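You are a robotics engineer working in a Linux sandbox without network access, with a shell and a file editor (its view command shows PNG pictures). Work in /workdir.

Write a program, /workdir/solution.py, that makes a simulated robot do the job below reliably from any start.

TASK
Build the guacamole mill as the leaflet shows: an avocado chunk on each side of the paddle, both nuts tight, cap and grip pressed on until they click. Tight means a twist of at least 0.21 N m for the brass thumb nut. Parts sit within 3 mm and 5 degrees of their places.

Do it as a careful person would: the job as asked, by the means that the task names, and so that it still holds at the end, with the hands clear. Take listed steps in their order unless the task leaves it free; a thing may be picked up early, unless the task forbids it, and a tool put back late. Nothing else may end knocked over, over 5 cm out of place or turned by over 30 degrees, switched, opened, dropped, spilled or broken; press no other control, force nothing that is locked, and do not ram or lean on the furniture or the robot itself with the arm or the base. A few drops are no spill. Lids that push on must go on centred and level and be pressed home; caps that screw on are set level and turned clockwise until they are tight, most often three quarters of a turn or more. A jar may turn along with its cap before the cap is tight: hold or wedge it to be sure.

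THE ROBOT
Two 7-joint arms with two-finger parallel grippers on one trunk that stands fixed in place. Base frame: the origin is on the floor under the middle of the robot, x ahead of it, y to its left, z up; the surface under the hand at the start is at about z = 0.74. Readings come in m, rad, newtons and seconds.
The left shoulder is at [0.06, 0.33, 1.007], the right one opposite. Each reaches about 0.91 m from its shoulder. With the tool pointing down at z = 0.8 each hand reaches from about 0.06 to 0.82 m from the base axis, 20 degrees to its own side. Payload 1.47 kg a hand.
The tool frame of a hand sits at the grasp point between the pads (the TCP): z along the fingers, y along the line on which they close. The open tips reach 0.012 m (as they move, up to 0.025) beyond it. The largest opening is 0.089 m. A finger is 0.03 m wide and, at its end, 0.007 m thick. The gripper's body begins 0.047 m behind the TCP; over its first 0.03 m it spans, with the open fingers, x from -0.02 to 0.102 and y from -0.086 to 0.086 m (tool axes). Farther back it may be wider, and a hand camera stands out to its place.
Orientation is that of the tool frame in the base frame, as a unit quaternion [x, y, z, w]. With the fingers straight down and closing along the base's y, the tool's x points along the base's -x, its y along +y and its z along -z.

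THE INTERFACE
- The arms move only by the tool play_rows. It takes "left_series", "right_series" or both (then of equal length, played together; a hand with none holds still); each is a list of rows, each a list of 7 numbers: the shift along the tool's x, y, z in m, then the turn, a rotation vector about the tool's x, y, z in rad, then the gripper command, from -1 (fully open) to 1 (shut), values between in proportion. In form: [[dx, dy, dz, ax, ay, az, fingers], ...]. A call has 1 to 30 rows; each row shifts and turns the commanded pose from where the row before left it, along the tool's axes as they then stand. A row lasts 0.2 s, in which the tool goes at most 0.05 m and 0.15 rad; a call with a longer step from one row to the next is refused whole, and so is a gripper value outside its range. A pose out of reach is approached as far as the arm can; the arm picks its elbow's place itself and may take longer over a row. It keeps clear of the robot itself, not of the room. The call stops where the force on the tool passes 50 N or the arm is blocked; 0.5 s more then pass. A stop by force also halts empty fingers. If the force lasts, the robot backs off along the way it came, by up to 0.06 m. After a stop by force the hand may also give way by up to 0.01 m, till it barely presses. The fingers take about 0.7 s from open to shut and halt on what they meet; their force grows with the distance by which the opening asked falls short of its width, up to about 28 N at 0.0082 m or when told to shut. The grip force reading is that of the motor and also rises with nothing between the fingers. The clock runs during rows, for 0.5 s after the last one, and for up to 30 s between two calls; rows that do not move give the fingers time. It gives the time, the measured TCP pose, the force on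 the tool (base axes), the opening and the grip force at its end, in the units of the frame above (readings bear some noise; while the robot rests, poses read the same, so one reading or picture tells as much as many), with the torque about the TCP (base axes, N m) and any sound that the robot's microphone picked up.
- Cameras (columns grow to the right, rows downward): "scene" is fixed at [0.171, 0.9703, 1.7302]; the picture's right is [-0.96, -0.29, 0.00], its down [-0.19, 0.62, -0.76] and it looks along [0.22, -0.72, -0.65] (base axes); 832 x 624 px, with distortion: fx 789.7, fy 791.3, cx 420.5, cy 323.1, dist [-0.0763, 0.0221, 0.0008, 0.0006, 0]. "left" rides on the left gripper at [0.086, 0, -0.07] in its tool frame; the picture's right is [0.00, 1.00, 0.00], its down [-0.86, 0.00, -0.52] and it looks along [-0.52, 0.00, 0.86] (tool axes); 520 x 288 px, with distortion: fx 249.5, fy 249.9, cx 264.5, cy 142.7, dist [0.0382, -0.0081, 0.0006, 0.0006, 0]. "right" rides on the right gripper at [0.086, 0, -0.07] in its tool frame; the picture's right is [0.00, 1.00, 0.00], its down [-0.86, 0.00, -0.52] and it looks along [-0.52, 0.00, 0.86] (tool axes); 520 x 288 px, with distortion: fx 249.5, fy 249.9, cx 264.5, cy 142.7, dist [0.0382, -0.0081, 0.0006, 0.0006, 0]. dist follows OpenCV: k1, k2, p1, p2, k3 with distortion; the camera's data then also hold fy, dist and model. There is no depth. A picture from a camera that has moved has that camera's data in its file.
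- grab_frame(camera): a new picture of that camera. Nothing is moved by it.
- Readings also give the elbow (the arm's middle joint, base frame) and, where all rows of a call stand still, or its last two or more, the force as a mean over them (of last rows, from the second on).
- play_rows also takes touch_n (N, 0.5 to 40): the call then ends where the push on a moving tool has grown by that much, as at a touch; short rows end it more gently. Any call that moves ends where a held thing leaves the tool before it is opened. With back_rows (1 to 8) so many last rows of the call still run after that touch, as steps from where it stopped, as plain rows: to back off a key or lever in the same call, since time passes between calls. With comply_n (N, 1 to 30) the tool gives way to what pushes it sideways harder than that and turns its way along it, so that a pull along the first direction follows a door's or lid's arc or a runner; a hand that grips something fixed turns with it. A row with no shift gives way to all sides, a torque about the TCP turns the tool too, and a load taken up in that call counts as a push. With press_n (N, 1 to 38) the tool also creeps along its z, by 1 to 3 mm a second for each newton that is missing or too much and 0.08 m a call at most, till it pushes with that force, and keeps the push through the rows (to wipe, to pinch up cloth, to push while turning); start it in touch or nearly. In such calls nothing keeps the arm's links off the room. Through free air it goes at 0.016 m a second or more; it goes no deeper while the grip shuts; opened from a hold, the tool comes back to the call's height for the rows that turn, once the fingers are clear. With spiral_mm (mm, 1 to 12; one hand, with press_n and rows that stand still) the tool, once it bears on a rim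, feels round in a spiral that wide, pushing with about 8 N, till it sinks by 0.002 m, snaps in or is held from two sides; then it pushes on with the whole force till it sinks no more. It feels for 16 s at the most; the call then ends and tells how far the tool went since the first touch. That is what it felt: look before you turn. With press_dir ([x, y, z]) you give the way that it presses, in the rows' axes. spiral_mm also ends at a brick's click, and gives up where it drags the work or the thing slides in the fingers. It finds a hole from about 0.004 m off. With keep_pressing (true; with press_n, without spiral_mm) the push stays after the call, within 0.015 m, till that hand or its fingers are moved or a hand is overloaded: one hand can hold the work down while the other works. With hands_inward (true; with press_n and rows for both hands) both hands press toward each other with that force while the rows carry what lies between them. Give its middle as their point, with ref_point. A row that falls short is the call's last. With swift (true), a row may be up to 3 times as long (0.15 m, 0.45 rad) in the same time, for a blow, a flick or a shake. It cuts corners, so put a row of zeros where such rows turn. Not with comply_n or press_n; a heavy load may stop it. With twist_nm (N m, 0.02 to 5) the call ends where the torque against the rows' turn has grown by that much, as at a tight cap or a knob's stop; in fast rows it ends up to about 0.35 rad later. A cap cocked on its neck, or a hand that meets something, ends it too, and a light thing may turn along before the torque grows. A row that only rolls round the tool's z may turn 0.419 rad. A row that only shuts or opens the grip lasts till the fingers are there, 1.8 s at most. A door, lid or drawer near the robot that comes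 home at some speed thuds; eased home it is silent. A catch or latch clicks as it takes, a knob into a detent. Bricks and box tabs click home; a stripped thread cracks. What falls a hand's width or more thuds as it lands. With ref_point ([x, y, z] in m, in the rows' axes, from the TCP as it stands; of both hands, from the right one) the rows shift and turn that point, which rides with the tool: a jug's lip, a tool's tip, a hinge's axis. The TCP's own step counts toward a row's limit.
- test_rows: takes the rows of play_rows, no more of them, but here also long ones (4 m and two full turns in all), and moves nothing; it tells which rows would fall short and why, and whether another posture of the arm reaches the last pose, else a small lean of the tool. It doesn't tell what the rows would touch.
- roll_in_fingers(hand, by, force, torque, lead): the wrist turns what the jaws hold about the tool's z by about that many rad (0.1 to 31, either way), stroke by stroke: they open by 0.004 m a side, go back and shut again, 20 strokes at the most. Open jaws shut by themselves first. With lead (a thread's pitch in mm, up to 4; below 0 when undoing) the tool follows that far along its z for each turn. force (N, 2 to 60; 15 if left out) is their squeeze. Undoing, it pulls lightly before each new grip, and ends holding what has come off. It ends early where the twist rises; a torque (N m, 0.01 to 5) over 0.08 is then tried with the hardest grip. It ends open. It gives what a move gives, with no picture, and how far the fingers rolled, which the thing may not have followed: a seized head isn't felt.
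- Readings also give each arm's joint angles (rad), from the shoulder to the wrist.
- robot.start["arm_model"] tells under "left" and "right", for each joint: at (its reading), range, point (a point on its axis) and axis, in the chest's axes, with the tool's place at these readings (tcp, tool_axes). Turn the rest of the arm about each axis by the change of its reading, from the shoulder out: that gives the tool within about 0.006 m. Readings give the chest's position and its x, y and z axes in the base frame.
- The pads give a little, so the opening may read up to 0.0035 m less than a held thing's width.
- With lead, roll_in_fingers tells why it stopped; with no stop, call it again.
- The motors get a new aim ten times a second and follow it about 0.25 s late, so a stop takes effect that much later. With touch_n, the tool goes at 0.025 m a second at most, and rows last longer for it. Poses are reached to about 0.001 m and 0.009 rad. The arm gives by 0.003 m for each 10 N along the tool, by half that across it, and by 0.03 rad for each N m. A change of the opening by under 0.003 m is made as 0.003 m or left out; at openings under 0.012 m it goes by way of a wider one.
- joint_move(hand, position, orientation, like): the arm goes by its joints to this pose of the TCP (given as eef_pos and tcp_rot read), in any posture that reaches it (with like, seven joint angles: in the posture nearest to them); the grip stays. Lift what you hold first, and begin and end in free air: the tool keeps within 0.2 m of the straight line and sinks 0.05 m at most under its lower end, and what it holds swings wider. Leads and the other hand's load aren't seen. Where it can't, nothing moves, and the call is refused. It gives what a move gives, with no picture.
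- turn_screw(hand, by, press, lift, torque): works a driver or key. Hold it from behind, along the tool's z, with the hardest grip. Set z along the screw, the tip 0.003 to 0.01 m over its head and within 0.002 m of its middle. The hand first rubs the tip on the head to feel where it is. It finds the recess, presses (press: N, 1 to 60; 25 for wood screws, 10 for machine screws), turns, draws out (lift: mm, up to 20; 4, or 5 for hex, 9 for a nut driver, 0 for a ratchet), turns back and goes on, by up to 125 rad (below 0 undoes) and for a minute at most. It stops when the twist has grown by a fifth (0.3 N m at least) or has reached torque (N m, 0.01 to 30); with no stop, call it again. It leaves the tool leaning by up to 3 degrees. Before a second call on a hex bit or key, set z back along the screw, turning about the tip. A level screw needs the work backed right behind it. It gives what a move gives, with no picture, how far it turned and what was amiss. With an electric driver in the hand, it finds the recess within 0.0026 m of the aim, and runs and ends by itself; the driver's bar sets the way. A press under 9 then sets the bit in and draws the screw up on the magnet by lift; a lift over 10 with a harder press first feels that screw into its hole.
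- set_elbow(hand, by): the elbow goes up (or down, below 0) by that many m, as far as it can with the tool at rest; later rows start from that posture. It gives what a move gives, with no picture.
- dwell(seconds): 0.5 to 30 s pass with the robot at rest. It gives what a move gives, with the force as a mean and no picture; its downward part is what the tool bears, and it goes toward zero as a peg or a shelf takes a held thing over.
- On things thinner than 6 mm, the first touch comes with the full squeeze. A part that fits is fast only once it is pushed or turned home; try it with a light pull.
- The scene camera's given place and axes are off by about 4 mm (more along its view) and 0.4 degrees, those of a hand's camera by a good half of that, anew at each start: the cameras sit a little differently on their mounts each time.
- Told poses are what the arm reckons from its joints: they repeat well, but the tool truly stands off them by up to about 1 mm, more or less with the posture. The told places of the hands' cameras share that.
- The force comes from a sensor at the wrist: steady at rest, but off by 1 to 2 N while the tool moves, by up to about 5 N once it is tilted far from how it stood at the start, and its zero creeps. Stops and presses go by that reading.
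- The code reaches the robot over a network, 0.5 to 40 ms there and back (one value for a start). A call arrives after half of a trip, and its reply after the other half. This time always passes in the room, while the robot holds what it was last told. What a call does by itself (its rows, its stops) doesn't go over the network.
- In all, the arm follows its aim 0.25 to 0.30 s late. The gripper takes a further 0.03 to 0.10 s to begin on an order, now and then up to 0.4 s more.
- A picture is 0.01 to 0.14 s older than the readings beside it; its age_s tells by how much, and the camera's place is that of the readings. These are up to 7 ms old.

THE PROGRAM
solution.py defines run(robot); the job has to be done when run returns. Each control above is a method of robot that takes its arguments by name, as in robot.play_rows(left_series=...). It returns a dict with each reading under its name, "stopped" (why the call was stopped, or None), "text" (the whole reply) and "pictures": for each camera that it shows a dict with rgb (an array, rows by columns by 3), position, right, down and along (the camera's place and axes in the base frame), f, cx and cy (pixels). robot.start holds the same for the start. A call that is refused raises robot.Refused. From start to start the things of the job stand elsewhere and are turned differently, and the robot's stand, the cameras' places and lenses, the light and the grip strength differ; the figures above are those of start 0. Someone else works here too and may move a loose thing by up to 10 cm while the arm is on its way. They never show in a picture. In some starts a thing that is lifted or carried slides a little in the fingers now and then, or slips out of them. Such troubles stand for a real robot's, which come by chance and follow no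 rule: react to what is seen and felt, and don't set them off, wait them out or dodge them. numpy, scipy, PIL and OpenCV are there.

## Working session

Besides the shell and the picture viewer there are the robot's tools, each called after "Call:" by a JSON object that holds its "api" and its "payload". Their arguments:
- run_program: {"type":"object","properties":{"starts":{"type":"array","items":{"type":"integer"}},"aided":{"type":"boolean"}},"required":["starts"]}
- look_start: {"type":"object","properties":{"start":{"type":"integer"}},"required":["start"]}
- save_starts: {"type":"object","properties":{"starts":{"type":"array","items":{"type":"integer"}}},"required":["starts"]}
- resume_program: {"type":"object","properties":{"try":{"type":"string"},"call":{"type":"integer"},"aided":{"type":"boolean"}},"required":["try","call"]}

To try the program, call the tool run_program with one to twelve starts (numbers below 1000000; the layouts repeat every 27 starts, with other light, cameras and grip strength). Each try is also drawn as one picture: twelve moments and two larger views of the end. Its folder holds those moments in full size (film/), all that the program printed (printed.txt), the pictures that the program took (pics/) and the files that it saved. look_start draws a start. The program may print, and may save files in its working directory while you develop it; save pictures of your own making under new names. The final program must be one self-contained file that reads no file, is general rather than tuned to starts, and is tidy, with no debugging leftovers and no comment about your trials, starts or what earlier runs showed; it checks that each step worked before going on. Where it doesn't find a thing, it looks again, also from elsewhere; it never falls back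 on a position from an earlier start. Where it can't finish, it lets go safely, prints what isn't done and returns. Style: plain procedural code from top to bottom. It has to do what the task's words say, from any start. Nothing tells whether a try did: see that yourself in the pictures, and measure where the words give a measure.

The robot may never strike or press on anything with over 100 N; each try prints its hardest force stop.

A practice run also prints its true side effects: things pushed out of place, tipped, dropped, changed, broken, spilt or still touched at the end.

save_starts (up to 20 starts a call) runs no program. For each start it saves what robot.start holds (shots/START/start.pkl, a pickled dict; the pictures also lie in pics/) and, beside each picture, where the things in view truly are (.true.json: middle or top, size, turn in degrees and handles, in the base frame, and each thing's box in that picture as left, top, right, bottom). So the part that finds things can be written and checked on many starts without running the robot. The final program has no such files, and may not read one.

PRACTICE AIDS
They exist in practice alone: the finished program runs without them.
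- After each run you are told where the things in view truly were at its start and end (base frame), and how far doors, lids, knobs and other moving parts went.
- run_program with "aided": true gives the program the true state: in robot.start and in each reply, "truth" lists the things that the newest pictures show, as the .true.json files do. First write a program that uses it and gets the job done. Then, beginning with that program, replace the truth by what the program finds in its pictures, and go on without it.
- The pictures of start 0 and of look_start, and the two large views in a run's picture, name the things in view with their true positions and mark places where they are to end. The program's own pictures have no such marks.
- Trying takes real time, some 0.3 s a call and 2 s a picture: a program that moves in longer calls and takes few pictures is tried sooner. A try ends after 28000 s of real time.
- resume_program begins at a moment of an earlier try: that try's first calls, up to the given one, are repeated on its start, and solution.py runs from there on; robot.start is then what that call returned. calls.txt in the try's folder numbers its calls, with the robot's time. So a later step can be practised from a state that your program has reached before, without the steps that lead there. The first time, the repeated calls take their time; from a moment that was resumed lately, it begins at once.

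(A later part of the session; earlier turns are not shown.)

Call:
{"api": "run_program", "payload": {"starts": [429,430,431,432,433,434,435,436,437,446,447,453]}}

```text
start 429: the program ran to its end; ended at 1465 s after 667 calls; force stops 0; side effects: none; picture: runs/040_start429/film.png
truly, at the start (base frame, m): mill base middle [0.51, -0.059, 0.852], turned -90.0 degrees; little blue bowl middle [0.521, -0.264, 0.78], turned -104.0 degrees; long spacer middle [0.67, -0.32, 0.777], turned -93.0 degrees; short spacer middle [0.57, -0.407, 0.782], turned -80.0 degrees; long spacer middle [0.294, -0.473, 0.789], turned 94.0 degrees; short spacer middle [0.299, -0.337, 0.782], turned 172.0 degrees; hopper deck middle [0.531, 0.231, 0.767], turned -90.0 degrees; steel hopper middle [0.351, 0.352, 0.785], turned 85.0 degrees; sieve disc middle [0.318, 0.135, 0.761], turned 0.0 degrees; mashing paddle middle [0.424, -0.403, 0.816], turned -90.0 degrees; peeled avocado chunk middle [0.416, -0.258, 0.766], turned -90.0 degrees; peeled avocado chunk middle [0.346, -0.258, 0.766], turned -90.0 degrees; bearing bridge middle [0.39, -0.058, 0.768], turned -90.0 degrees; black crank middle [0.325, 0.011, 0.777], turned -90.0 degrees; brass thumb nut middle [0.391, -0.484, 0.759], turned 91.0 degrees; brass thumb nut middle [0.344, -0.338, 0.759], turned -98.0 degrees
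truly, at the end (base frame, m): mill base middle [0.51, -0.059, 0.852], turned -90.0 degrees; little blue bowl middle [0.512, -0.059, 0.802], turned -30.0 degrees; long spacer middle [0.51, 0.033, 0.811], turned -34.0 degrees; short spacer middle [0.51, -0.151, 0.891], turned -39.0 degrees; short spacer middle [0.509, 0.033, 0.891], turned 180.0 degrees; hopper deck middle [0.509, -0.06, 0.855], turned -90.0 degrees; steel hopper middle [0.509, -0.06, 0.876], turned 57.0 degrees; sieve disc middle [0.509, -0.06, 0.856], turned -16.0 degrees; mashing paddle middle [0.51, -0.06, 0.914], turned -90.0 degrees; peeled avocado chunk middle [0.536, -0.06, 0.864], turned -89.0 degrees; peeled avocado chunk middle [0.482, -0.06, 0.864], turned 90.0 degrees; bearing bridge middle [0.51, -0.06, 0.928], turned -90.0 degrees; black crank middle [0.51, -0.092, 0.97], turned -90.0 degrees; brass thumb nut middle [0.51, -0.151, 0.942], turned -34.0 degrees
The mill is built.

start 430: the program ran to its end; ended at 1104 s after 602 calls; force stops 0; side effects: none; picture: runs/040_start430/film.png
truly, at the start (base frame, m): mill base middle [0.615, -0.05, 0.852], turned -90.0 degrees; little blue bowl middle [0.64, -0.27, 0.78], turned -90.0 degrees; long spacer middle [0.738, -0.313, 0.777], turned -130.0 degrees; short spacer middle [0.54, -0.318, 0.782], turned -155.0 degrees; long spacer middle [0.409, -0.357, 0.789], turned -169.0 degrees; short spacer middle [0.721, -0.523, 0.749], turned -180.0 degrees; hopper deck middle [0.635, 0.24, 0.767], turned -90.0 degrees; steel hopper middle [0.44, 0.328, 0.785], turned 37.0 degrees; sieve disc middle [0.481, 0.145, 0.761], turned 118.0 degrees; mashing paddle middle [0.53, -0.395, 0.816], turned -90.0 degrees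; peeled avocado chunk middle [0.522, -0.25, 0.766], turned -90.0 degrees; peeled avocado chunk middle [0.452, -0.25, 0.766], turned -90.0 degrees; bearing bridge middle [0.495, -0.05, 0.768], turned -90.0 degrees; black crank middle [0.43, 0.019, 0.777], turned -90.0 degrees; brass thumb nut middle [0.4, -0.312, 0.759], turned 152.0 degrees; brass thumb nut middle [0.717, -0.399, 0.759], turned 170.0 degrees
truly, at the end (base frame, m): mill base middle [0.614, -0.05, 0.852], turned -90.0 degrees; little blue bowl middle [0.613, -0.048, 0.802], turned 13.0 degrees; long spacer middle [0.614, 0.042, 0.811], turned -86.0 degrees; short spacer middle [0.616, -0.142, 0.891], turned -131.0 degrees; long spacer middle [0.615, -0.142, 0.811], turned -146.0 degrees; short spacer middle [0.614, 0.043, 0.891], turned 68.0 degrees; hopper deck middle [0.614, -0.051, 0.855], turned -90.0 degrees; steel hopper middle [0.614, -0.052, 0.876], turned -9.0 degrees; sieve disc middle [0.615, -0.052, 0.856], turned 113.0 degrees; mashing paddle middle [0.615, -0.052, 0.914], turned -90.0 degrees; peeled avocado chunk middle [0.587, -0.05, 0.864], turned 90.0 degrees; peeled avocado chunk middle [0.641, -0.05, 0.864], turned -90.0 degrees; bearing bridge middle [0.511, -0.541, 0.747], turned -176.0 degrees; black crank middle [0.43, 0.019, 0.777], turned -90.0 degrees; brass thumb nut middle [0.4, -0.312, 0.759], turned 152.0 degrees; brass thumb nut middle [0.717, -0.399, 0.759], turned 170.0 degrees
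Setback: the right hand was stopped in row 4 (right hand): the held thing left the tool; the commanded pose is now the measured one.
Setback: there is no place to look from.
Setback: no clear route for the right hand.
Setback: no clear route for the right hand.
Setback: no clear route for the right hand.
Setback: no clear route for the right hand.
Setback: no clear route for the right hand.
Setback: no clear route for the right hand.
Setback: no clear route for the right hand.
Setback: no clear route for the right hand.
Setback: no clear route for the right hand.
Not done: bridge, nut, crank, grip, cap.

start 431: the program ran to its end; ended at 1846 s after 850 calls; force stops 0; side effects: none; picture: runs/040_start431/film.png
truly, at the start (base frame, m): mill base middle [0.615, -0.05, 0.852], turned -90.0 degrees; little blue bowl middle [0.65, -0.256, 0.78], turned -105.0 degrees; long spacer middle [0.769, -0.341, 0.777], turned -179.0 degrees; short spacer middle [0.545, -0.302, 0.782], turned -73.0 degrees; long spacer middle [0.68, -0.43, 0.789], turned -118.0 degrees; short spacer middle [0.628, -0.466, 0.782], turned 44.0 degrees; hopper deck middle [0.635, 0.24, 0.767], turned -90.0 degrees; steel hopper middle [0.424, 0.343, 0.785], turned -144.0 degrees; sieve disc middle [0.428, 0.173, 0.761], turned 9.0 degrees; mashing paddle middle [0.53, -0.395, 0.816], turned -90.0 degrees; peeled avocado chunk middle [0.522, -0.25, 0.766], turned -90.0 degrees; peeled avocado chunk middle [0.452, -0.25, 0.766], turned -90.0 degrees; bearing bridge middle [0.495, -0.05, 0.768], turned -90.0 degrees; black crank middle [0.43, 0.019, 0.777], turned -90.0 degrees; brass thumb nut middle [0.41, -0.382, 0.759], turned 107.0 degrees; brass thumb nut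 middle [0.539, -0.494, 0.754], turned 180.0 degrees
truly, at the end (base frame, m): mill base middle [0.615, -0.05, 0.852], turned -90.0 degrees; little blue bowl middle [0.614, -0.049, 0.802], turned -119.0 degrees; long spacer middle [0.616, 0.042, 0.811], turned -148.0 degrees; short spacer middle [0.616, -0.142, 0.891], turned -66.0 degrees; short spacer middle [0.615, 0.042, 0.891], turned 93.0 degrees; hopper deck middle [0.615, -0.051, 0.855], turned -90.0 degrees; steel hopper middle [0.616, -0.051, 0.876], turned 171.0 degrees; sieve disc middle [0.617, -0.052, 0.856], turned -22.0 degrees; mashing paddle middle [0.616, -0.052, 0.914], turned -88.0 degrees; peeled avocado chunk middle [0.589, -0.053, 0.864], turned 91.0 degrees; peeled avocado chunk middle [0.643, -0.051, 0.864], turned -90.0 degrees; bearing bridge middle [0.616, -0.051, 0.928], turned -90.0 degrees; black crank middle [0.617, -0.083, 0.971], turned -88.0 degrees; brass thumb nut middle [0.615, -0.142, 0.942], turned 166.0 degrees; brass thumb nut middle [0.615, 0.042, 0.942], turned 47.0 degrees; brass shaft cap middle [0.616, -0.052, 0.977], turned 23.0 degrees
Setback: the right hand was stopped in row 1 (right hand): the held thing left the tool; the commanded pose is now the measured one.
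The mill is built.

start 432: the program ran to its end; ended at 1632 s after 745 calls; force stops 0; side effects: none; picture: runs/040_start432/film.png
truly, at the start (base frame, m): mill base middle [0.613, -0.152, 0.852], turned -90.0 degrees; little blue bowl middle [0.638, -0.372, 0.78], turned -90.0 degrees; long spacer middle [0.766, -0.459, 0.749], turned -95.0 degrees; short spacer middle [0.767, -0.59, 0.749], turned 89.0 degrees; long spacer middle [0.401, -0.397, 0.789], turned -180.0 degrees; short spacer middle [0.634, -0.502, 0.782], turned 100.0 degrees; hopper deck middle [0.632, 0.138, 0.767], turned -90.0 degrees; steel hopper middle [0.444, 0.269, 0.785], turned -15.0 degrees; sieve disc middle [0.41, 0.043, 0.761], turned 150.0 degrees; mashing paddle middle [0.529, -0.497, 0.816], turned -90.0 degrees; peeled avocado chunk middle [0.52, -0.352, 0.766], turned -90.0 degrees; peeled avocado chunk middle [0.45, -0.352, 0.766], turned -90.0 degrees; bearing bridge middle [0.493, -0.152, 0.768], turned -90.0 degrees; black crank middle [0.427, -0.083, 0.777], turned -90.0 degrees; brass thumb nut middle [0.637, -0.591, 0.752], turned -41.0 degrees; brass thumb nut middle [0.471, -0.555, 0.759], turned 18.0 degrees
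truly, at the end (base frame, m): mill base middle [0.611, -0.152, 0.852], turned -89.0 degrees; little blue bowl middle [0.609, -0.151, 0.802], turned 17.0 degrees; short spacer middle [0.613, -0.245, 0.891], turned -6.0 degrees; short spacer middle [0.609, -0.06, 0.891], turned 145.0 degrees; hopper deck middle [0.611, -0.153, 0.855], turned -89.0 degrees; steel hopper middle [0.61, -0.154, 0.876], turned -78.0 degrees; sieve disc middle [0.611, -0.154, 0.856], turned 122.0 degrees; mashing paddle middle [0.611, -0.154, 0.914], turned -90.0 degrees; peeled avocado chunk middle [0.584, -0.156, 0.864], turned 93.0 degrees; bearing bridge middle [0.61, -0.153, 0.928], turned 91.0 degrees; black crank middle [0.611, -0.185, 0.971], turned -90.0 degrees; brass thumb nut middle [0.613, -0.244, 0.942], turned -92.0 degrees; brass thumb nut middle [0.609, -0.06, 0.942], turned 165.0 degrees; brass shaft cap middle [0.611, -0.153, 0.977], turned -58.0 degrees; green crank grip middle [0.611, -0.217, 0.984], turned -73.0 degrees
The mill is built.

start 433: the program ran to its end; ended at 1928 s after 898 calls; force stops 0; side effects: none; picture: runs/040_start433/film.png
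truly, at the start (base frame, m): mill base middle [0.564, -0.042, 0.852], turned -91.0 degrees; little blue bowl middle [0.586, -0.262, 0.78], turned -91.0 degrees; long spacer middle [0.652, -0.375, 0.789], turned 166.0 degrees; short spacer middle [0.38, -0.291, 0.782], turned -165.0 degrees; long spacer middle [0.439, -0.461, 0.789], turned -133.0 degrees; short spacer middle [0.481, -0.309, 0.782], turned -48.0 degrees; hopper deck middle [0.587, 0.248, 0.767], turned -91.0 degrees; steel hopper middle [0.418, 0.31, 0.785], turned -91.0 degrees; sieve disc middle [0.416, 0.165, 0.761], turned -91.0 degrees; mashing paddle middle [0.474, -0.386, 0.816], turned -91.0 degrees; peeled avocado chunk middle [0.468, -0.241, 0.766], turned -91.0 degrees; peeled avocado chunk middle [0.398, -0.24, 0.766], turned -91.0 degrees; bearing bridge middle [0.444, -0.04, 0.768], turned -91.0 degrees; black crank middle [0.38, 0.029, 0.777], turned -91.0 degrees; brass thumb nut middle [0.326, -0.333, 0.752], turned 25.0 degrees; brass thumb nut middle [0.558, -0.404, 0.759], turned -177.0 degrees
truly, at the end (base frame, m): mill base middle [0.563, -0.042, 0.852], turned -90.0 degrees; little blue bowl middle [0.565, -0.042, 0.802], turned -18.0 degrees; short spacer middle [0.563, 0.05, 0.891], turned -136.0 degrees; long spacer middle [0.563, 0.05, 0.811], turned 103.0 degrees; short spacer middle [0.562, -0.135, 0.891], turned -18.0 degrees; hopper deck middle [0.562, -0.043, 0.855], turned 90.0 degrees; steel hopper middle [0.562, -0.044, 0.876], turned -108.0 degrees; sieve disc middle [0.562, -0.045, 0.856], turned -92.0 degrees; mashing paddle middle [0.562, -0.043, 0.914], turned -91.0 degrees; peeled avocado chunk middle [0.59, -0.044, 0.864], turned -91.0 degrees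; peeled avocado chunk middle [0.534, -0.044, 0.864], turned 90.0 degrees; bearing bridge middle [0.563, -0.042, 0.928], turned -90.0 degrees; black crank middle [0.561, -0.073, 0.971], turned -91.0 degrees; brass thumb nut middle [0.562, -0.134, 0.942], turned -172.0 degrees; brass thumb nut middle [0.563, 0.05, 0.942], turned -46.0 degrees; brass shaft cap middle [0.562, -0.042, 0.977], turned 112.0 degrees
Setback: the right hand was stopped in row 5 (right hand): the held thing left the tool; the commanded pose is now the measured one.
Setback: the right hand was stopped in row 5 (right hand): the held thing left the tool; the commanded pose is now the measured one.
Setback: the right hand was stopped in row 1 (right hand): the held thing left the tool; the commanded pose is now the measured one.
The mill is built.

start 434: the program ran to its end; ended at 2318 s after 1150 calls; force stops 0; side effects: none; picture: runs/040_start434/film.png
truly, at the start (base frame, m): mill base middle [0.515, 0.0, 0.852], turned -90.0 degrees; little blue bowl middle [0.54, -0.22, 0.78], turned -90.0 degrees; long spacer middle [0.642, -0.238, 0.777], turned -129.0 degrees; short spacer middle [0.585, -0.476, 0.749], turned 0.0 degrees; long spacer middle [0.671, -0.417, 0.749], turned -86.0 degrees; short spacer middle [0.306, -0.198, 0.782], turned -137.0 degrees; hopper deck middle [0.535, 0.29, 0.767], turned -90.0 degrees; steel hopper middle [0.365, 0.35, 0.785], turned -90.0 degrees; sieve disc middle [0.365, 0.205, 0.761], turned -90.0 degrees; mashing paddle middle [0.43, -0.345, 0.816], turned -90.0 degrees; peeled avocado chunk middle [0.422, -0.2, 0.766], turned -90.0 degrees; peeled avocado chunk middle [0.352, -0.2, 0.766], turned -90.0 degrees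; bearing bridge middle [0.395, 0.0, 0.768], turned -90.0 degrees; black crank middle [0.33, 0.069, 0.777], turned -90.0 degrees; brass thumb nut middle [0.567, -0.349, 0.759], turned -42.0 degrees; brass thumb nut middle [0.381, -0.396, 0.759], turned -23.0 degrees
truly, at the end (base frame, m): mill base middle [0.52, -0.11, 0.852], turned -75.0 degrees; long spacer middle [0.497, -0.021, 0.811], turned -54.0 degrees; short spacer middle [0.489, -0.13, 0.881], turned 39.0 degrees; short spacer middle [0.496, -0.021, 0.891], turned -108.0 degrees; hopper deck middle [0.52, -0.11, 0.855], turned -76.0 degrees; steel hopper middle [0.52, -0.11, 0.876], turned -70.0 degrees; sieve disc middle [0.52, -0.109, 0.856], turned -64.0 degrees; mashing paddle middle [0.52, -0.109, 0.914], turned -55.0 degrees; peeled avocado chunk middle [0.55, -0.102, 0.864], turned -59.0 degrees; peeled avocado chunk middle [0.494, -0.118, 0.864], turned 112.0 degrees; bearing bridge middle [0.685, -0.399, 0.747], turned -90.0 degrees; black crank middle [0.33, 0.069, 0.777], turned -90.0 degrees; brass thumb nut middle [0.567, -0.349, 0.759], turned -42.0 degrees; brass thumb nut middle [0.381, -0.396, 0.759], turned -23.0 degrees; brass shaft cap middle [0.711, 0.43, 0.749], turned 74.0 degrees; green crank grip middle [0.329, -0.144, 0.764], turned 59.0 degrees
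Setback: the short spacer has slipped.
Setback: the right hand was stopped in row 3 (right hand): the held thing left the tool; the commanded pose is now the measured one.
Setback: no short spacer is to be seen.
Setback: no short spacer is to be seen.
Setback: no short spacer is to be seen.
Setback: no short spacer is to be seen.
Setback: no short spacer is to be seen.
Setback: no short spacer is to be seen.
Setback: no short spacer is to be seen.
Setback: no short spacer is to be seen.
Not done: short spacer, bridge, nut, crank, grip, cap.

start 435: the program ran to its end; ended at 1732 s after 828 calls; force stops 0; side effects: none; picture: runs/040_start435/film.png
truly, at the start (base frame, m): mill base middle [0.565, -0.05, 0.852], turned -90.0 degrees; little blue bowl middle [0.699, -0.348, 0.774], turned -82.0 degrees; long spacer middle [0.681, -0.235, 0.777], turned 132.0 degrees; short spacer middle [0.466, -0.468, 0.782], turned -174.0 degrees; long spacer middle [0.396, -0.519, 0.749], turned -1.0 degrees; short spacer middle [0.609, -0.528, 0.749], turned -176.0 degrees; hopper deck middle [0.585, 0.24, 0.767], turned -90.0 degrees; steel hopper middle [0.426, 0.369, 0.785], turned -5.0 degrees; sieve disc middle [0.373, 0.156, 0.761], turned 152.0 degrees; mashing paddle middle [0.48, -0.395, 0.816], turned -90.0 degrees; peeled avocado chunk middle [0.471, -0.25, 0.766], turned -90.0 degrees; peeled avocado chunk middle [0.401, -0.25, 0.766], turned -90.0 degrees; bearing bridge middle [0.445, -0.05, 0.768], turned -90.0 degrees; black crank middle [0.38, 0.019, 0.777], turned -90.0 degrees; brass thumb nut middle [0.343, -0.45, 0.759], turned 127.0 degrees; brass thumb nut middle [0.382, -0.333, 0.759], turned -168.0 degrees
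truly, at the end (base frame, m): mill base middle [0.564, -0.049, 0.852], turned -89.0 degrees; little blue bowl middle [0.565, -0.049, 0.802], turned 20.0 degrees; short spacer middle [0.563, 0.043, 0.891], turned -116.0 degrees; long spacer middle [0.563, 0.042, 0.811], turned 160.0 degrees; hopper deck middle [0.563, -0.05, 0.855], turned -89.0 degrees; steel hopper middle [0.563, -0.049, 0.876], turned -38.0 degrees; sieve disc middle [0.564, -0.048, 0.856], turned 138.0 degrees; mashing paddle middle [0.564, -0.05, 0.914], turned -91.0 degrees; peeled avocado chunk middle [0.591, -0.047, 0.864], turned -87.0 degrees; peeled avocado chunk middle [0.536, -0.049, 0.864], turned 92.0 degrees; bearing bridge middle [0.564, -0.05, 0.928], turned 91.0 degrees; black crank middle [0.564, -0.084, 0.97], turned -89.0 degrees; brass thumb nut middle [0.563, 0.043, 0.942], turned -110.0 degrees; brass thumb nut middle [0.564, -0.141, 0.942], turned -109.0 degrees
Setback: the bowl is no longer where it was.
Setback: the bridge does not find its way in.
The mill is built.

start 436: the program ran to its end; ended at 1707 s after 742 calls; force stops 0; side effects: none; picture: runs/040_start436/film.png
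truly, at the start (base frame, m): mill base middle [0.465, 0.0, 0.852], turned -90.0 degrees; little blue bowl middle [0.499, -0.225, 0.78], turned 171.0 degrees; long spacer middle [0.608, -0.086, 0.755], turned 77.0 degrees; short spacer middle [0.562, -0.345, 0.782], turned -66.0 degrees; long spacer middle [0.315, -0.42, 0.789], turned 37.0 degrees; short spacer middle [0.517, -0.473, 0.749], turned -177.0 degrees; hopper deck middle [0.485, 0.29, 0.767], turned -90.0 degrees; steel hopper middle [0.282, 0.384, 0.785], turned 52.0 degrees; sieve disc middle [0.282, 0.202, 0.761], turned -104.0 degrees; mashing paddle middle [0.38, -0.345, 0.816], turned -90.0 degrees; peeled avocado chunk middle [0.372, -0.2, 0.766], turned -90.0 degrees; peeled avocado chunk middle [0.302, -0.2, 0.766], turned -90.0 degrees; bearing bridge middle [0.345, 0.0, 0.768], turned -90.0 degrees; black crank middle [0.28, 0.069, 0.777], turned -90.0 degrees; brass thumb nut middle [0.253, -0.279, 0.759], turned -150.0 degrees; brass thumb nut middle [0.444, -0.405, 0.759], turned -118.0 degrees
truly, at the end (base frame, m): mill base middle [0.464, 0.0, 0.852], turned -90.0 degrees; little blue bowl middle [0.462, 0.001, 0.802], turned -158.0 degrees; short spacer middle [0.464, 0.092, 0.891], turned -28.0 degrees; short spacer middle [0.464, -0.092, 0.891], turned 143.0 degrees; hopper deck middle [0.463, -0.001, 0.855], turned -90.0 degrees; steel hopper middle [0.463, -0.002, 0.876], turned -14.0 degrees; sieve disc middle [0.464, -0.001, 0.856], turned -114.0 degrees; mashing paddle middle [0.464, -0.001, 0.914], turned -90.0 degrees; peeled avocado chunk middle [0.491, -0.001, 0.864], turned -90.0 degrees; peeled avocado chunk middle [0.436, -0.001, 0.864], turned 89.0 degrees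; bearing bridge middle [0.464, -0.001, 0.928], turned -90.0 degrees; black crank middle [0.463, -0.033, 0.971], turned -90.0 degrees; brass thumb nut middle [0.463, 0.092, 0.942], turned -93.0 degrees; brass thumb nut middle [0.464, -0.092, 0.942], turned 31.0 degrees; brass shaft cap middle [0.463, -0.002, 0.977], turned 112.0 degrees; green crank grip middle [0.463, -0.065, 0.983], turned 72.0 degrees
The mill is built.

start 437: the program ran to its end; ended at 1923 s after 842 calls; force stops 0; side effects: none; picture: runs/040_start437/film.png
truly, at the start (base frame, m): mill base middle [0.465, -0.05, 0.852], turned -90.0 degrees; little blue bowl middle [0.49, -0.27, 0.78], turned -90.0 degrees; long spacer middle [0.58, -0.362, 0.777], turned -94.0 degrees; short spacer middle [0.415, -0.47, 0.782], turned -26.0 degrees; long spacer middle [0.338, -0.321, 0.789], turned 77.0 degrees; short spacer middle [0.247, -0.24, 0.782], turned -133.0 degrees; hopper deck middle [0.485, 0.24, 0.767], turned -90.0 degrees; steel hopper middle [0.284, 0.344, 0.785], turned 158.0 degrees; sieve disc middle [0.315, 0.155, 0.761], turned -90.0 degrees; mashing paddle middle [0.38, -0.395, 0.816], turned -90.0 degrees; peeled avocado chunk middle [0.372, -0.25, 0.766], turned -90.0 degrees; peeled avocado chunk middle [0.302, -0.25, 0.766], turned -90.0 degrees; bearing bridge middle [0.345, -0.05, 0.768], turned -90.0 degrees; black crank middle [0.28, 0.019, 0.777], turned -90.0 degrees; brass thumb nut middle [0.426, -0.406, 0.759], turned -110.0 degrees; brass thumb nut middle [0.269, -0.491, 0.75], turned -100.0 degrees
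truly, at the end (base frame, m): mill base middle [0.465, -0.05, 0.852], turned -90.0 degrees; little blue bowl middle [0.464, -0.049, 0.802], turned -31.0 degrees; hopper deck middle [0.466, -0.05, 0.855], turned -90.0 degrees; steel hopper middle [0.466, -0.051, 0.876], turned 111.0 degrees; sieve disc middle [0.467, -0.05, 0.856], turned -96.0 degrees; peeled avocado chunk middle [0.494, -0.05, 0.864], turned -91.0 degrees; peeled avocado chunk middle [0.441, -0.05, 0.864], turned 90.0 degrees; bearing bridge middle [0.466, -0.05, 0.928], turned -90.0 degrees; black crank middle [0.466, -0.082, 0.971], turned -91.0 degrees; brass thumb nut middle [0.465, 0.042, 0.942], turned -48.0 degrees; brass thumb nut middle [0.465, -0.142, 0.942], turned -136.0 degrees; brass shaft cap middle [0.466, -0.051, 0.977], turned 141.0 degrees; green crank grip middle [0.465, -0.114, 0.983], turned -103.0 degrees; red tape gun middle [0.474, 0.619, 0.769], turned 10.0 degrees
Setback: the bowl is no longer where it was.
Setback: the left hand was stopped (left hand): the held thing left the tool; the commanded pose is now the measured one.
The mill is built.

start 446: the program ran to its end; ended at 1598 s after 737 calls; force stops 0; side effects: none; picture: runs/040_start446/film.png
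truly, at the start (base frame, m): mill base middle [0.515, -0.1, 0.852], turned -90.0 degrees; little blue bowl middle [0.569, -0.298, 0.78], turned -88.0 degrees; long spacer middle [0.611, -0.406, 0.789], turned -79.0 degrees; short spacer middle [0.574, -0.521, 0.782], turned -28.0 degrees; long spacer middle [0.672, -0.449, 0.749], turned 90.0 degrees; short spacer middle [0.399, -0.525, 0.782], turned -21.0 degrees; hopper deck middle [0.535, 0.19, 0.767], turned -90.0 degrees; steel hopper middle [0.34, 0.278, 0.785], turned -106.0 degrees; sieve disc middle [0.31, 0.098, 0.761], turned -26.0 degrees; mashing paddle middle [0.43, -0.445, 0.816], turned -90.0 degrees; peeled avocado chunk middle [0.422, -0.3, 0.766], turned -90.0 degrees; peeled avocado chunk middle [0.352, -0.3, 0.766], turned -90.0 degrees; bearing bridge middle [0.395, -0.1, 0.768], turned -90.0 degrees; black crank middle [0.33, -0.031, 0.777], turned -90.0 degrees; brass thumb nut middle [0.305, -0.445, 0.759], turned -15.0 degrees; brass thumb nut middle [0.481, -0.544, 0.754], turned -175.0 degrees
truly, at the end (base frame, m): mill base middle [0.515, -0.1, 0.852], turned -90.0 degrees; little blue bowl middle [0.514, -0.1, 0.802], turned 2.0 degrees; short spacer middle [0.514, -0.192, 0.891], turned 46.0 degrees; short spacer middle [0.515, -0.008, 0.891], turned 38.0 degrees; hopper deck middle [0.515, -0.099, 0.855], turned -90.0 degrees; steel hopper middle [0.516, -0.099, 0.876], turned 180.0 degrees; sieve disc middle [0.517, -0.099, 0.856], turned -24.0 degrees; mashing paddle middle [0.516, -0.1, 0.914], turned -91.0 degrees; peeled avocado chunk middle [0.489, -0.1, 0.864], turned 92.0 degrees; peeled avocado chunk middle [0.544, -0.098, 0.864], turned -90.0 degrees; bearing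 bridge middle [0.515, -0.1, 0.928], turned -90.0 degrees; black crank middle [0.514, -0.133, 0.97], turned -91.0 degrees; brass thumb nut middle [0.515, -0.008, 0.942], turned 137.0 degrees; brass thumb nut middle [0.515, -0.192, 0.942], turned 102.0 degrees; brass shaft cap middle [0.515, -0.101, 0.977], turned -175.0 degrees; green crank grip middle [0.514, -0.165, 0.982], turned -32.0 degrees
truly, parts that move: brown carton back bottom flap turns from 90 (shut) to 0 (open) degrees: 0 at the start, 0 to 0 on the way, 0 at the end
The mill is built.

start 447: the program ran to its end; ended at 1763 s after 769 calls; force stops 0; side effects: none; picture: runs/040_start447/film.png
truly, at the start (base frame, m): mill base middle [0.465, 0.05, 0.852], turned -90.0 degrees; little blue bowl middle [0.49, -0.17, 0.78], turned -90.0 degrees; long spacer middle [0.589, -0.201, 0.777], turned -130.0 degrees; short spacer middle [0.479, -0.412, 0.749], turned 170.0 degrees; long spacer middle [0.46, -0.28, 0.789], turned -90.0 degrees; short spacer middle [0.306, -0.373, 0.782], turned -162.0 degrees; hopper deck middle [0.485, 0.34, 0.767], turned -90.0 degrees; steel hopper middle [0.306, 0.425, 0.785], turned -142.0 degrees; sieve disc middle [0.264, 0.244, 0.761], turned 82.0 degrees; mashing paddle middle [0.38, -0.295, 0.816], turned -90.0 degrees; peeled avocado chunk middle [0.371, -0.15, 0.766], turned -90.0 degrees; peeled avocado chunk middle [0.301, -0.15, 0.766], turned -90.0 degrees; bearing bridge middle [0.345, 0.05, 0.768], turned -90.0 degrees; black crank middle [0.28, 0.119, 0.777], turned -90.0 degrees; brass thumb nut middle [0.376, -0.375, 0.759], turned 28.0 degrees; brass thumb nut middle [0.304, -0.21, 0.759], turned -5.0 degrees
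truly, at the end (base frame, m): mill base middle [0.465, 0.05, 0.852], turned -90.0 degrees; little blue bowl middle [0.467, 0.049, 0.802], turned -30.0 degrees; short spacer middle [0.465, 0.141, 0.891], turned 80.0 degrees; long spacer middle [0.466, 0.142, 0.811], turned -21.0 degrees; short spacer middle [0.465, -0.042, 0.891], turned -127.0 degrees; hopper deck middle [0.466, 0.05, 0.855], turned 90.0 degrees; steel hopper middle [0.466, 0.049, 0.876], turned 173.0 degrees; sieve disc middle [0.467, 0.049, 0.856], turned 54.0 degrees; mashing paddle middle [0.466, 0.049, 0.914], turned -91.0 degrees; peeled avocado chunk middle [0.436, 0.049, 0.864], turned 90.0 degrees; peeled avocado chunk middle [0.495, 0.049, 0.864], turned -90.0 degrees; bearing bridge middle [0.465, 0.049, 0.928], turned -91.0 degrees; black crank middle [0.465, 0.017, 0.97], turned -91.0 degrees; brass thumb nut middle [0.466, 0.142, 0.942], turned 88.0 degrees; brass thumb nut middle [0.465, -0.042, 0.942], turned 31.0 degrees; brass shaft cap middle [0.466, 0.048, 0.977], turned -177.0 degrees
Setback: the fingers did not close on the cap as they should.
Setback: there is no way to move the cap aside.
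The mill is built.

start 453: the program ran to its end; ended at 1484 s after 682 calls; force stops 0; side effects: none; picture: runs/040_start453/film.png
truly, at the start (base frame, m): mill base middle [0.515, 0.0, 0.852], turned -90.0 degrees; little blue bowl middle [0.568, -0.208, 0.78], turned -19.0 degrees; long spacer middle [0.551, -0.309, 0.789], turned -85.0 degrees; short spacer middle [0.393, -0.349, 0.782], turned 68.0 degrees; long spacer middle [0.459, -0.248, 0.789], turned 15.0 degrees; short spacer middle [0.28, -0.267, 0.77], turned -63.0 degrees; hopper deck middle [0.535, 0.29, 0.767], turned -90.0 degrees; steel hopper middle [0.367, 0.414, 0.785], turned -88.0 degrees; sieve disc middle [0.365, 0.205, 0.761], turned -90.0 degrees; mashing paddle middle [0.43, -0.345, 0.816], turned -90.0 degrees; peeled avocado chunk middle [0.422, -0.2, 0.766], turned -90.0 degrees; peeled avocado chunk middle [0.352, -0.2, 0.766], turned -90.0 degrees; bearing bridge middle [0.395, 0.0, 0.768], turned -90.0 degrees; black crank middle [0.33, 0.069, 0.777], turned -90.0 degrees; brass thumb nut middle [0.474, -0.395, 0.759], turned 83.0 degrees; brass thumb nut middle [0.36, -0.401, 0.759], turned -37.0 degrees
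truly, at the end (base frame, m): mill base middle [0.515, 0.0, 0.852], turned -90.0 degrees; little blue bowl middle [0.516, 0.0, 0.802], turned 47.0 degrees; long spacer middle [0.515, 0.092, 0.811], turned -5.0 degrees; short spacer middle [0.515, -0.091, 0.891], turned 98.0 degrees; hopper deck middle [0.514, -0.001, 0.855], turned -90.0 degrees; steel hopper middle [0.514, -0.002, 0.876], turned -117.0 degrees; sieve disc middle [0.515, -0.001, 0.856], turned -99.0 degrees; mashing paddle middle [0.515, -0.001, 0.914], turned -91.0 degrees; peeled avocado chunk middle [0.486, -0.001, 0.864], turned 91.0 degrees; peeled avocado chunk middle [0.543, -0.001, 0.864], turned -91.0 degrees; bearing bridge middle [0.514, -0.001, 0.928], turned 90.0 degrees; black crank middle [0.514, -0.034, 0.97], turned -91.0 degrees; brass thumb nut middle [0.515, 0.092, 0.942], turned 113.0 degrees; brass shaft cap middle [0.515, -0.002, 0.977], turned 15.0 degrees
The mill is built.
```

```bash
cd /workdir && python3 /tmp/lastp2.py 040_start429 040_start431 040_start432 040_start433 040_start435 040_start436 040_start437 040_start446 040_start447 040_start453; cat /tmp/lastp2.py; tail -40 runs/040_start430/calls.txt | cut -c1-260
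```

```text
import sys,glob,cv2,numpy as np
ims=[]
for s in sys.argv[1:]:
    f=sorted(glob.glob(f'/workdir/runs/{s}/pics/*_[lr]*.png'),key=lambda f:int(f.split('/')[-1].split('_')[0]))[-1]
    im=cv2.imread(f); im=(255*(im/255.)**0.8).astype(np.uint8)[40:240,110:410]; im=cv2.resize(im,None,fx=1.55,fy=1.55,interpolation=cv2.INTER_CUBIC)
    cv2.putText(im,s+' '+f.split('/')[-1],(3,14),0,0.5,(0,0,255),1); ims.append(im)
while len(ims)%4: ims.append(ims[0]*0)
cv2.imwrite('/workdir/m.png',np.vstack([np.hstack(ims[i:i+4]) for i in range(0,len(ims),4)]))
562 1027.5 s grab_frame
563 1029.5 s joint_move
564 1029.5 s grab_frame
565 1034.1 s play_rows
566 1037.3 s joint_move
567 1040.8 s play_rows
568 1040.8 s grab_frame
569 1042.6 s play_rows
570 1046.5 s joint_move
571 1048.8 s play_rows
572 1048.8 s grab_frame
573 1051.6 s joint_move
574 1051.6 s grab_frame
575 1054.1 s play_rows
576 1057.2 s joint_move
577 1060.8 s play_rows
578 1060.8 s grab_frame
579 1062.7 s play_rows
580 1066.6 s joint_move
581 1068.1 s play_rows
582 1068.1 s grab_frame
583 1070.2 s joint_move
584 1070.2 s grab_frame
585 1072.8 s play_rows
586 1075.9 s joint_move
587 1079.6 s play_rows
588 1079.7 s grab_frame
589 1081.4 s play_rows
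590 1085.4 s joint_move
591 1087.0 s play_rows
592 1087.0 s grab_frame
593 1089.1 s joint_move
594 1089.1 s grab_frame
595 1091.8 s play_rows
596 1094.9 s joint_move
597 1098.6 s play_rows
598 1098.7 s grab_frame
599 1100.0 s play_rows
600 1102.8 s joint_move
601 1103.8 s joint_move
```

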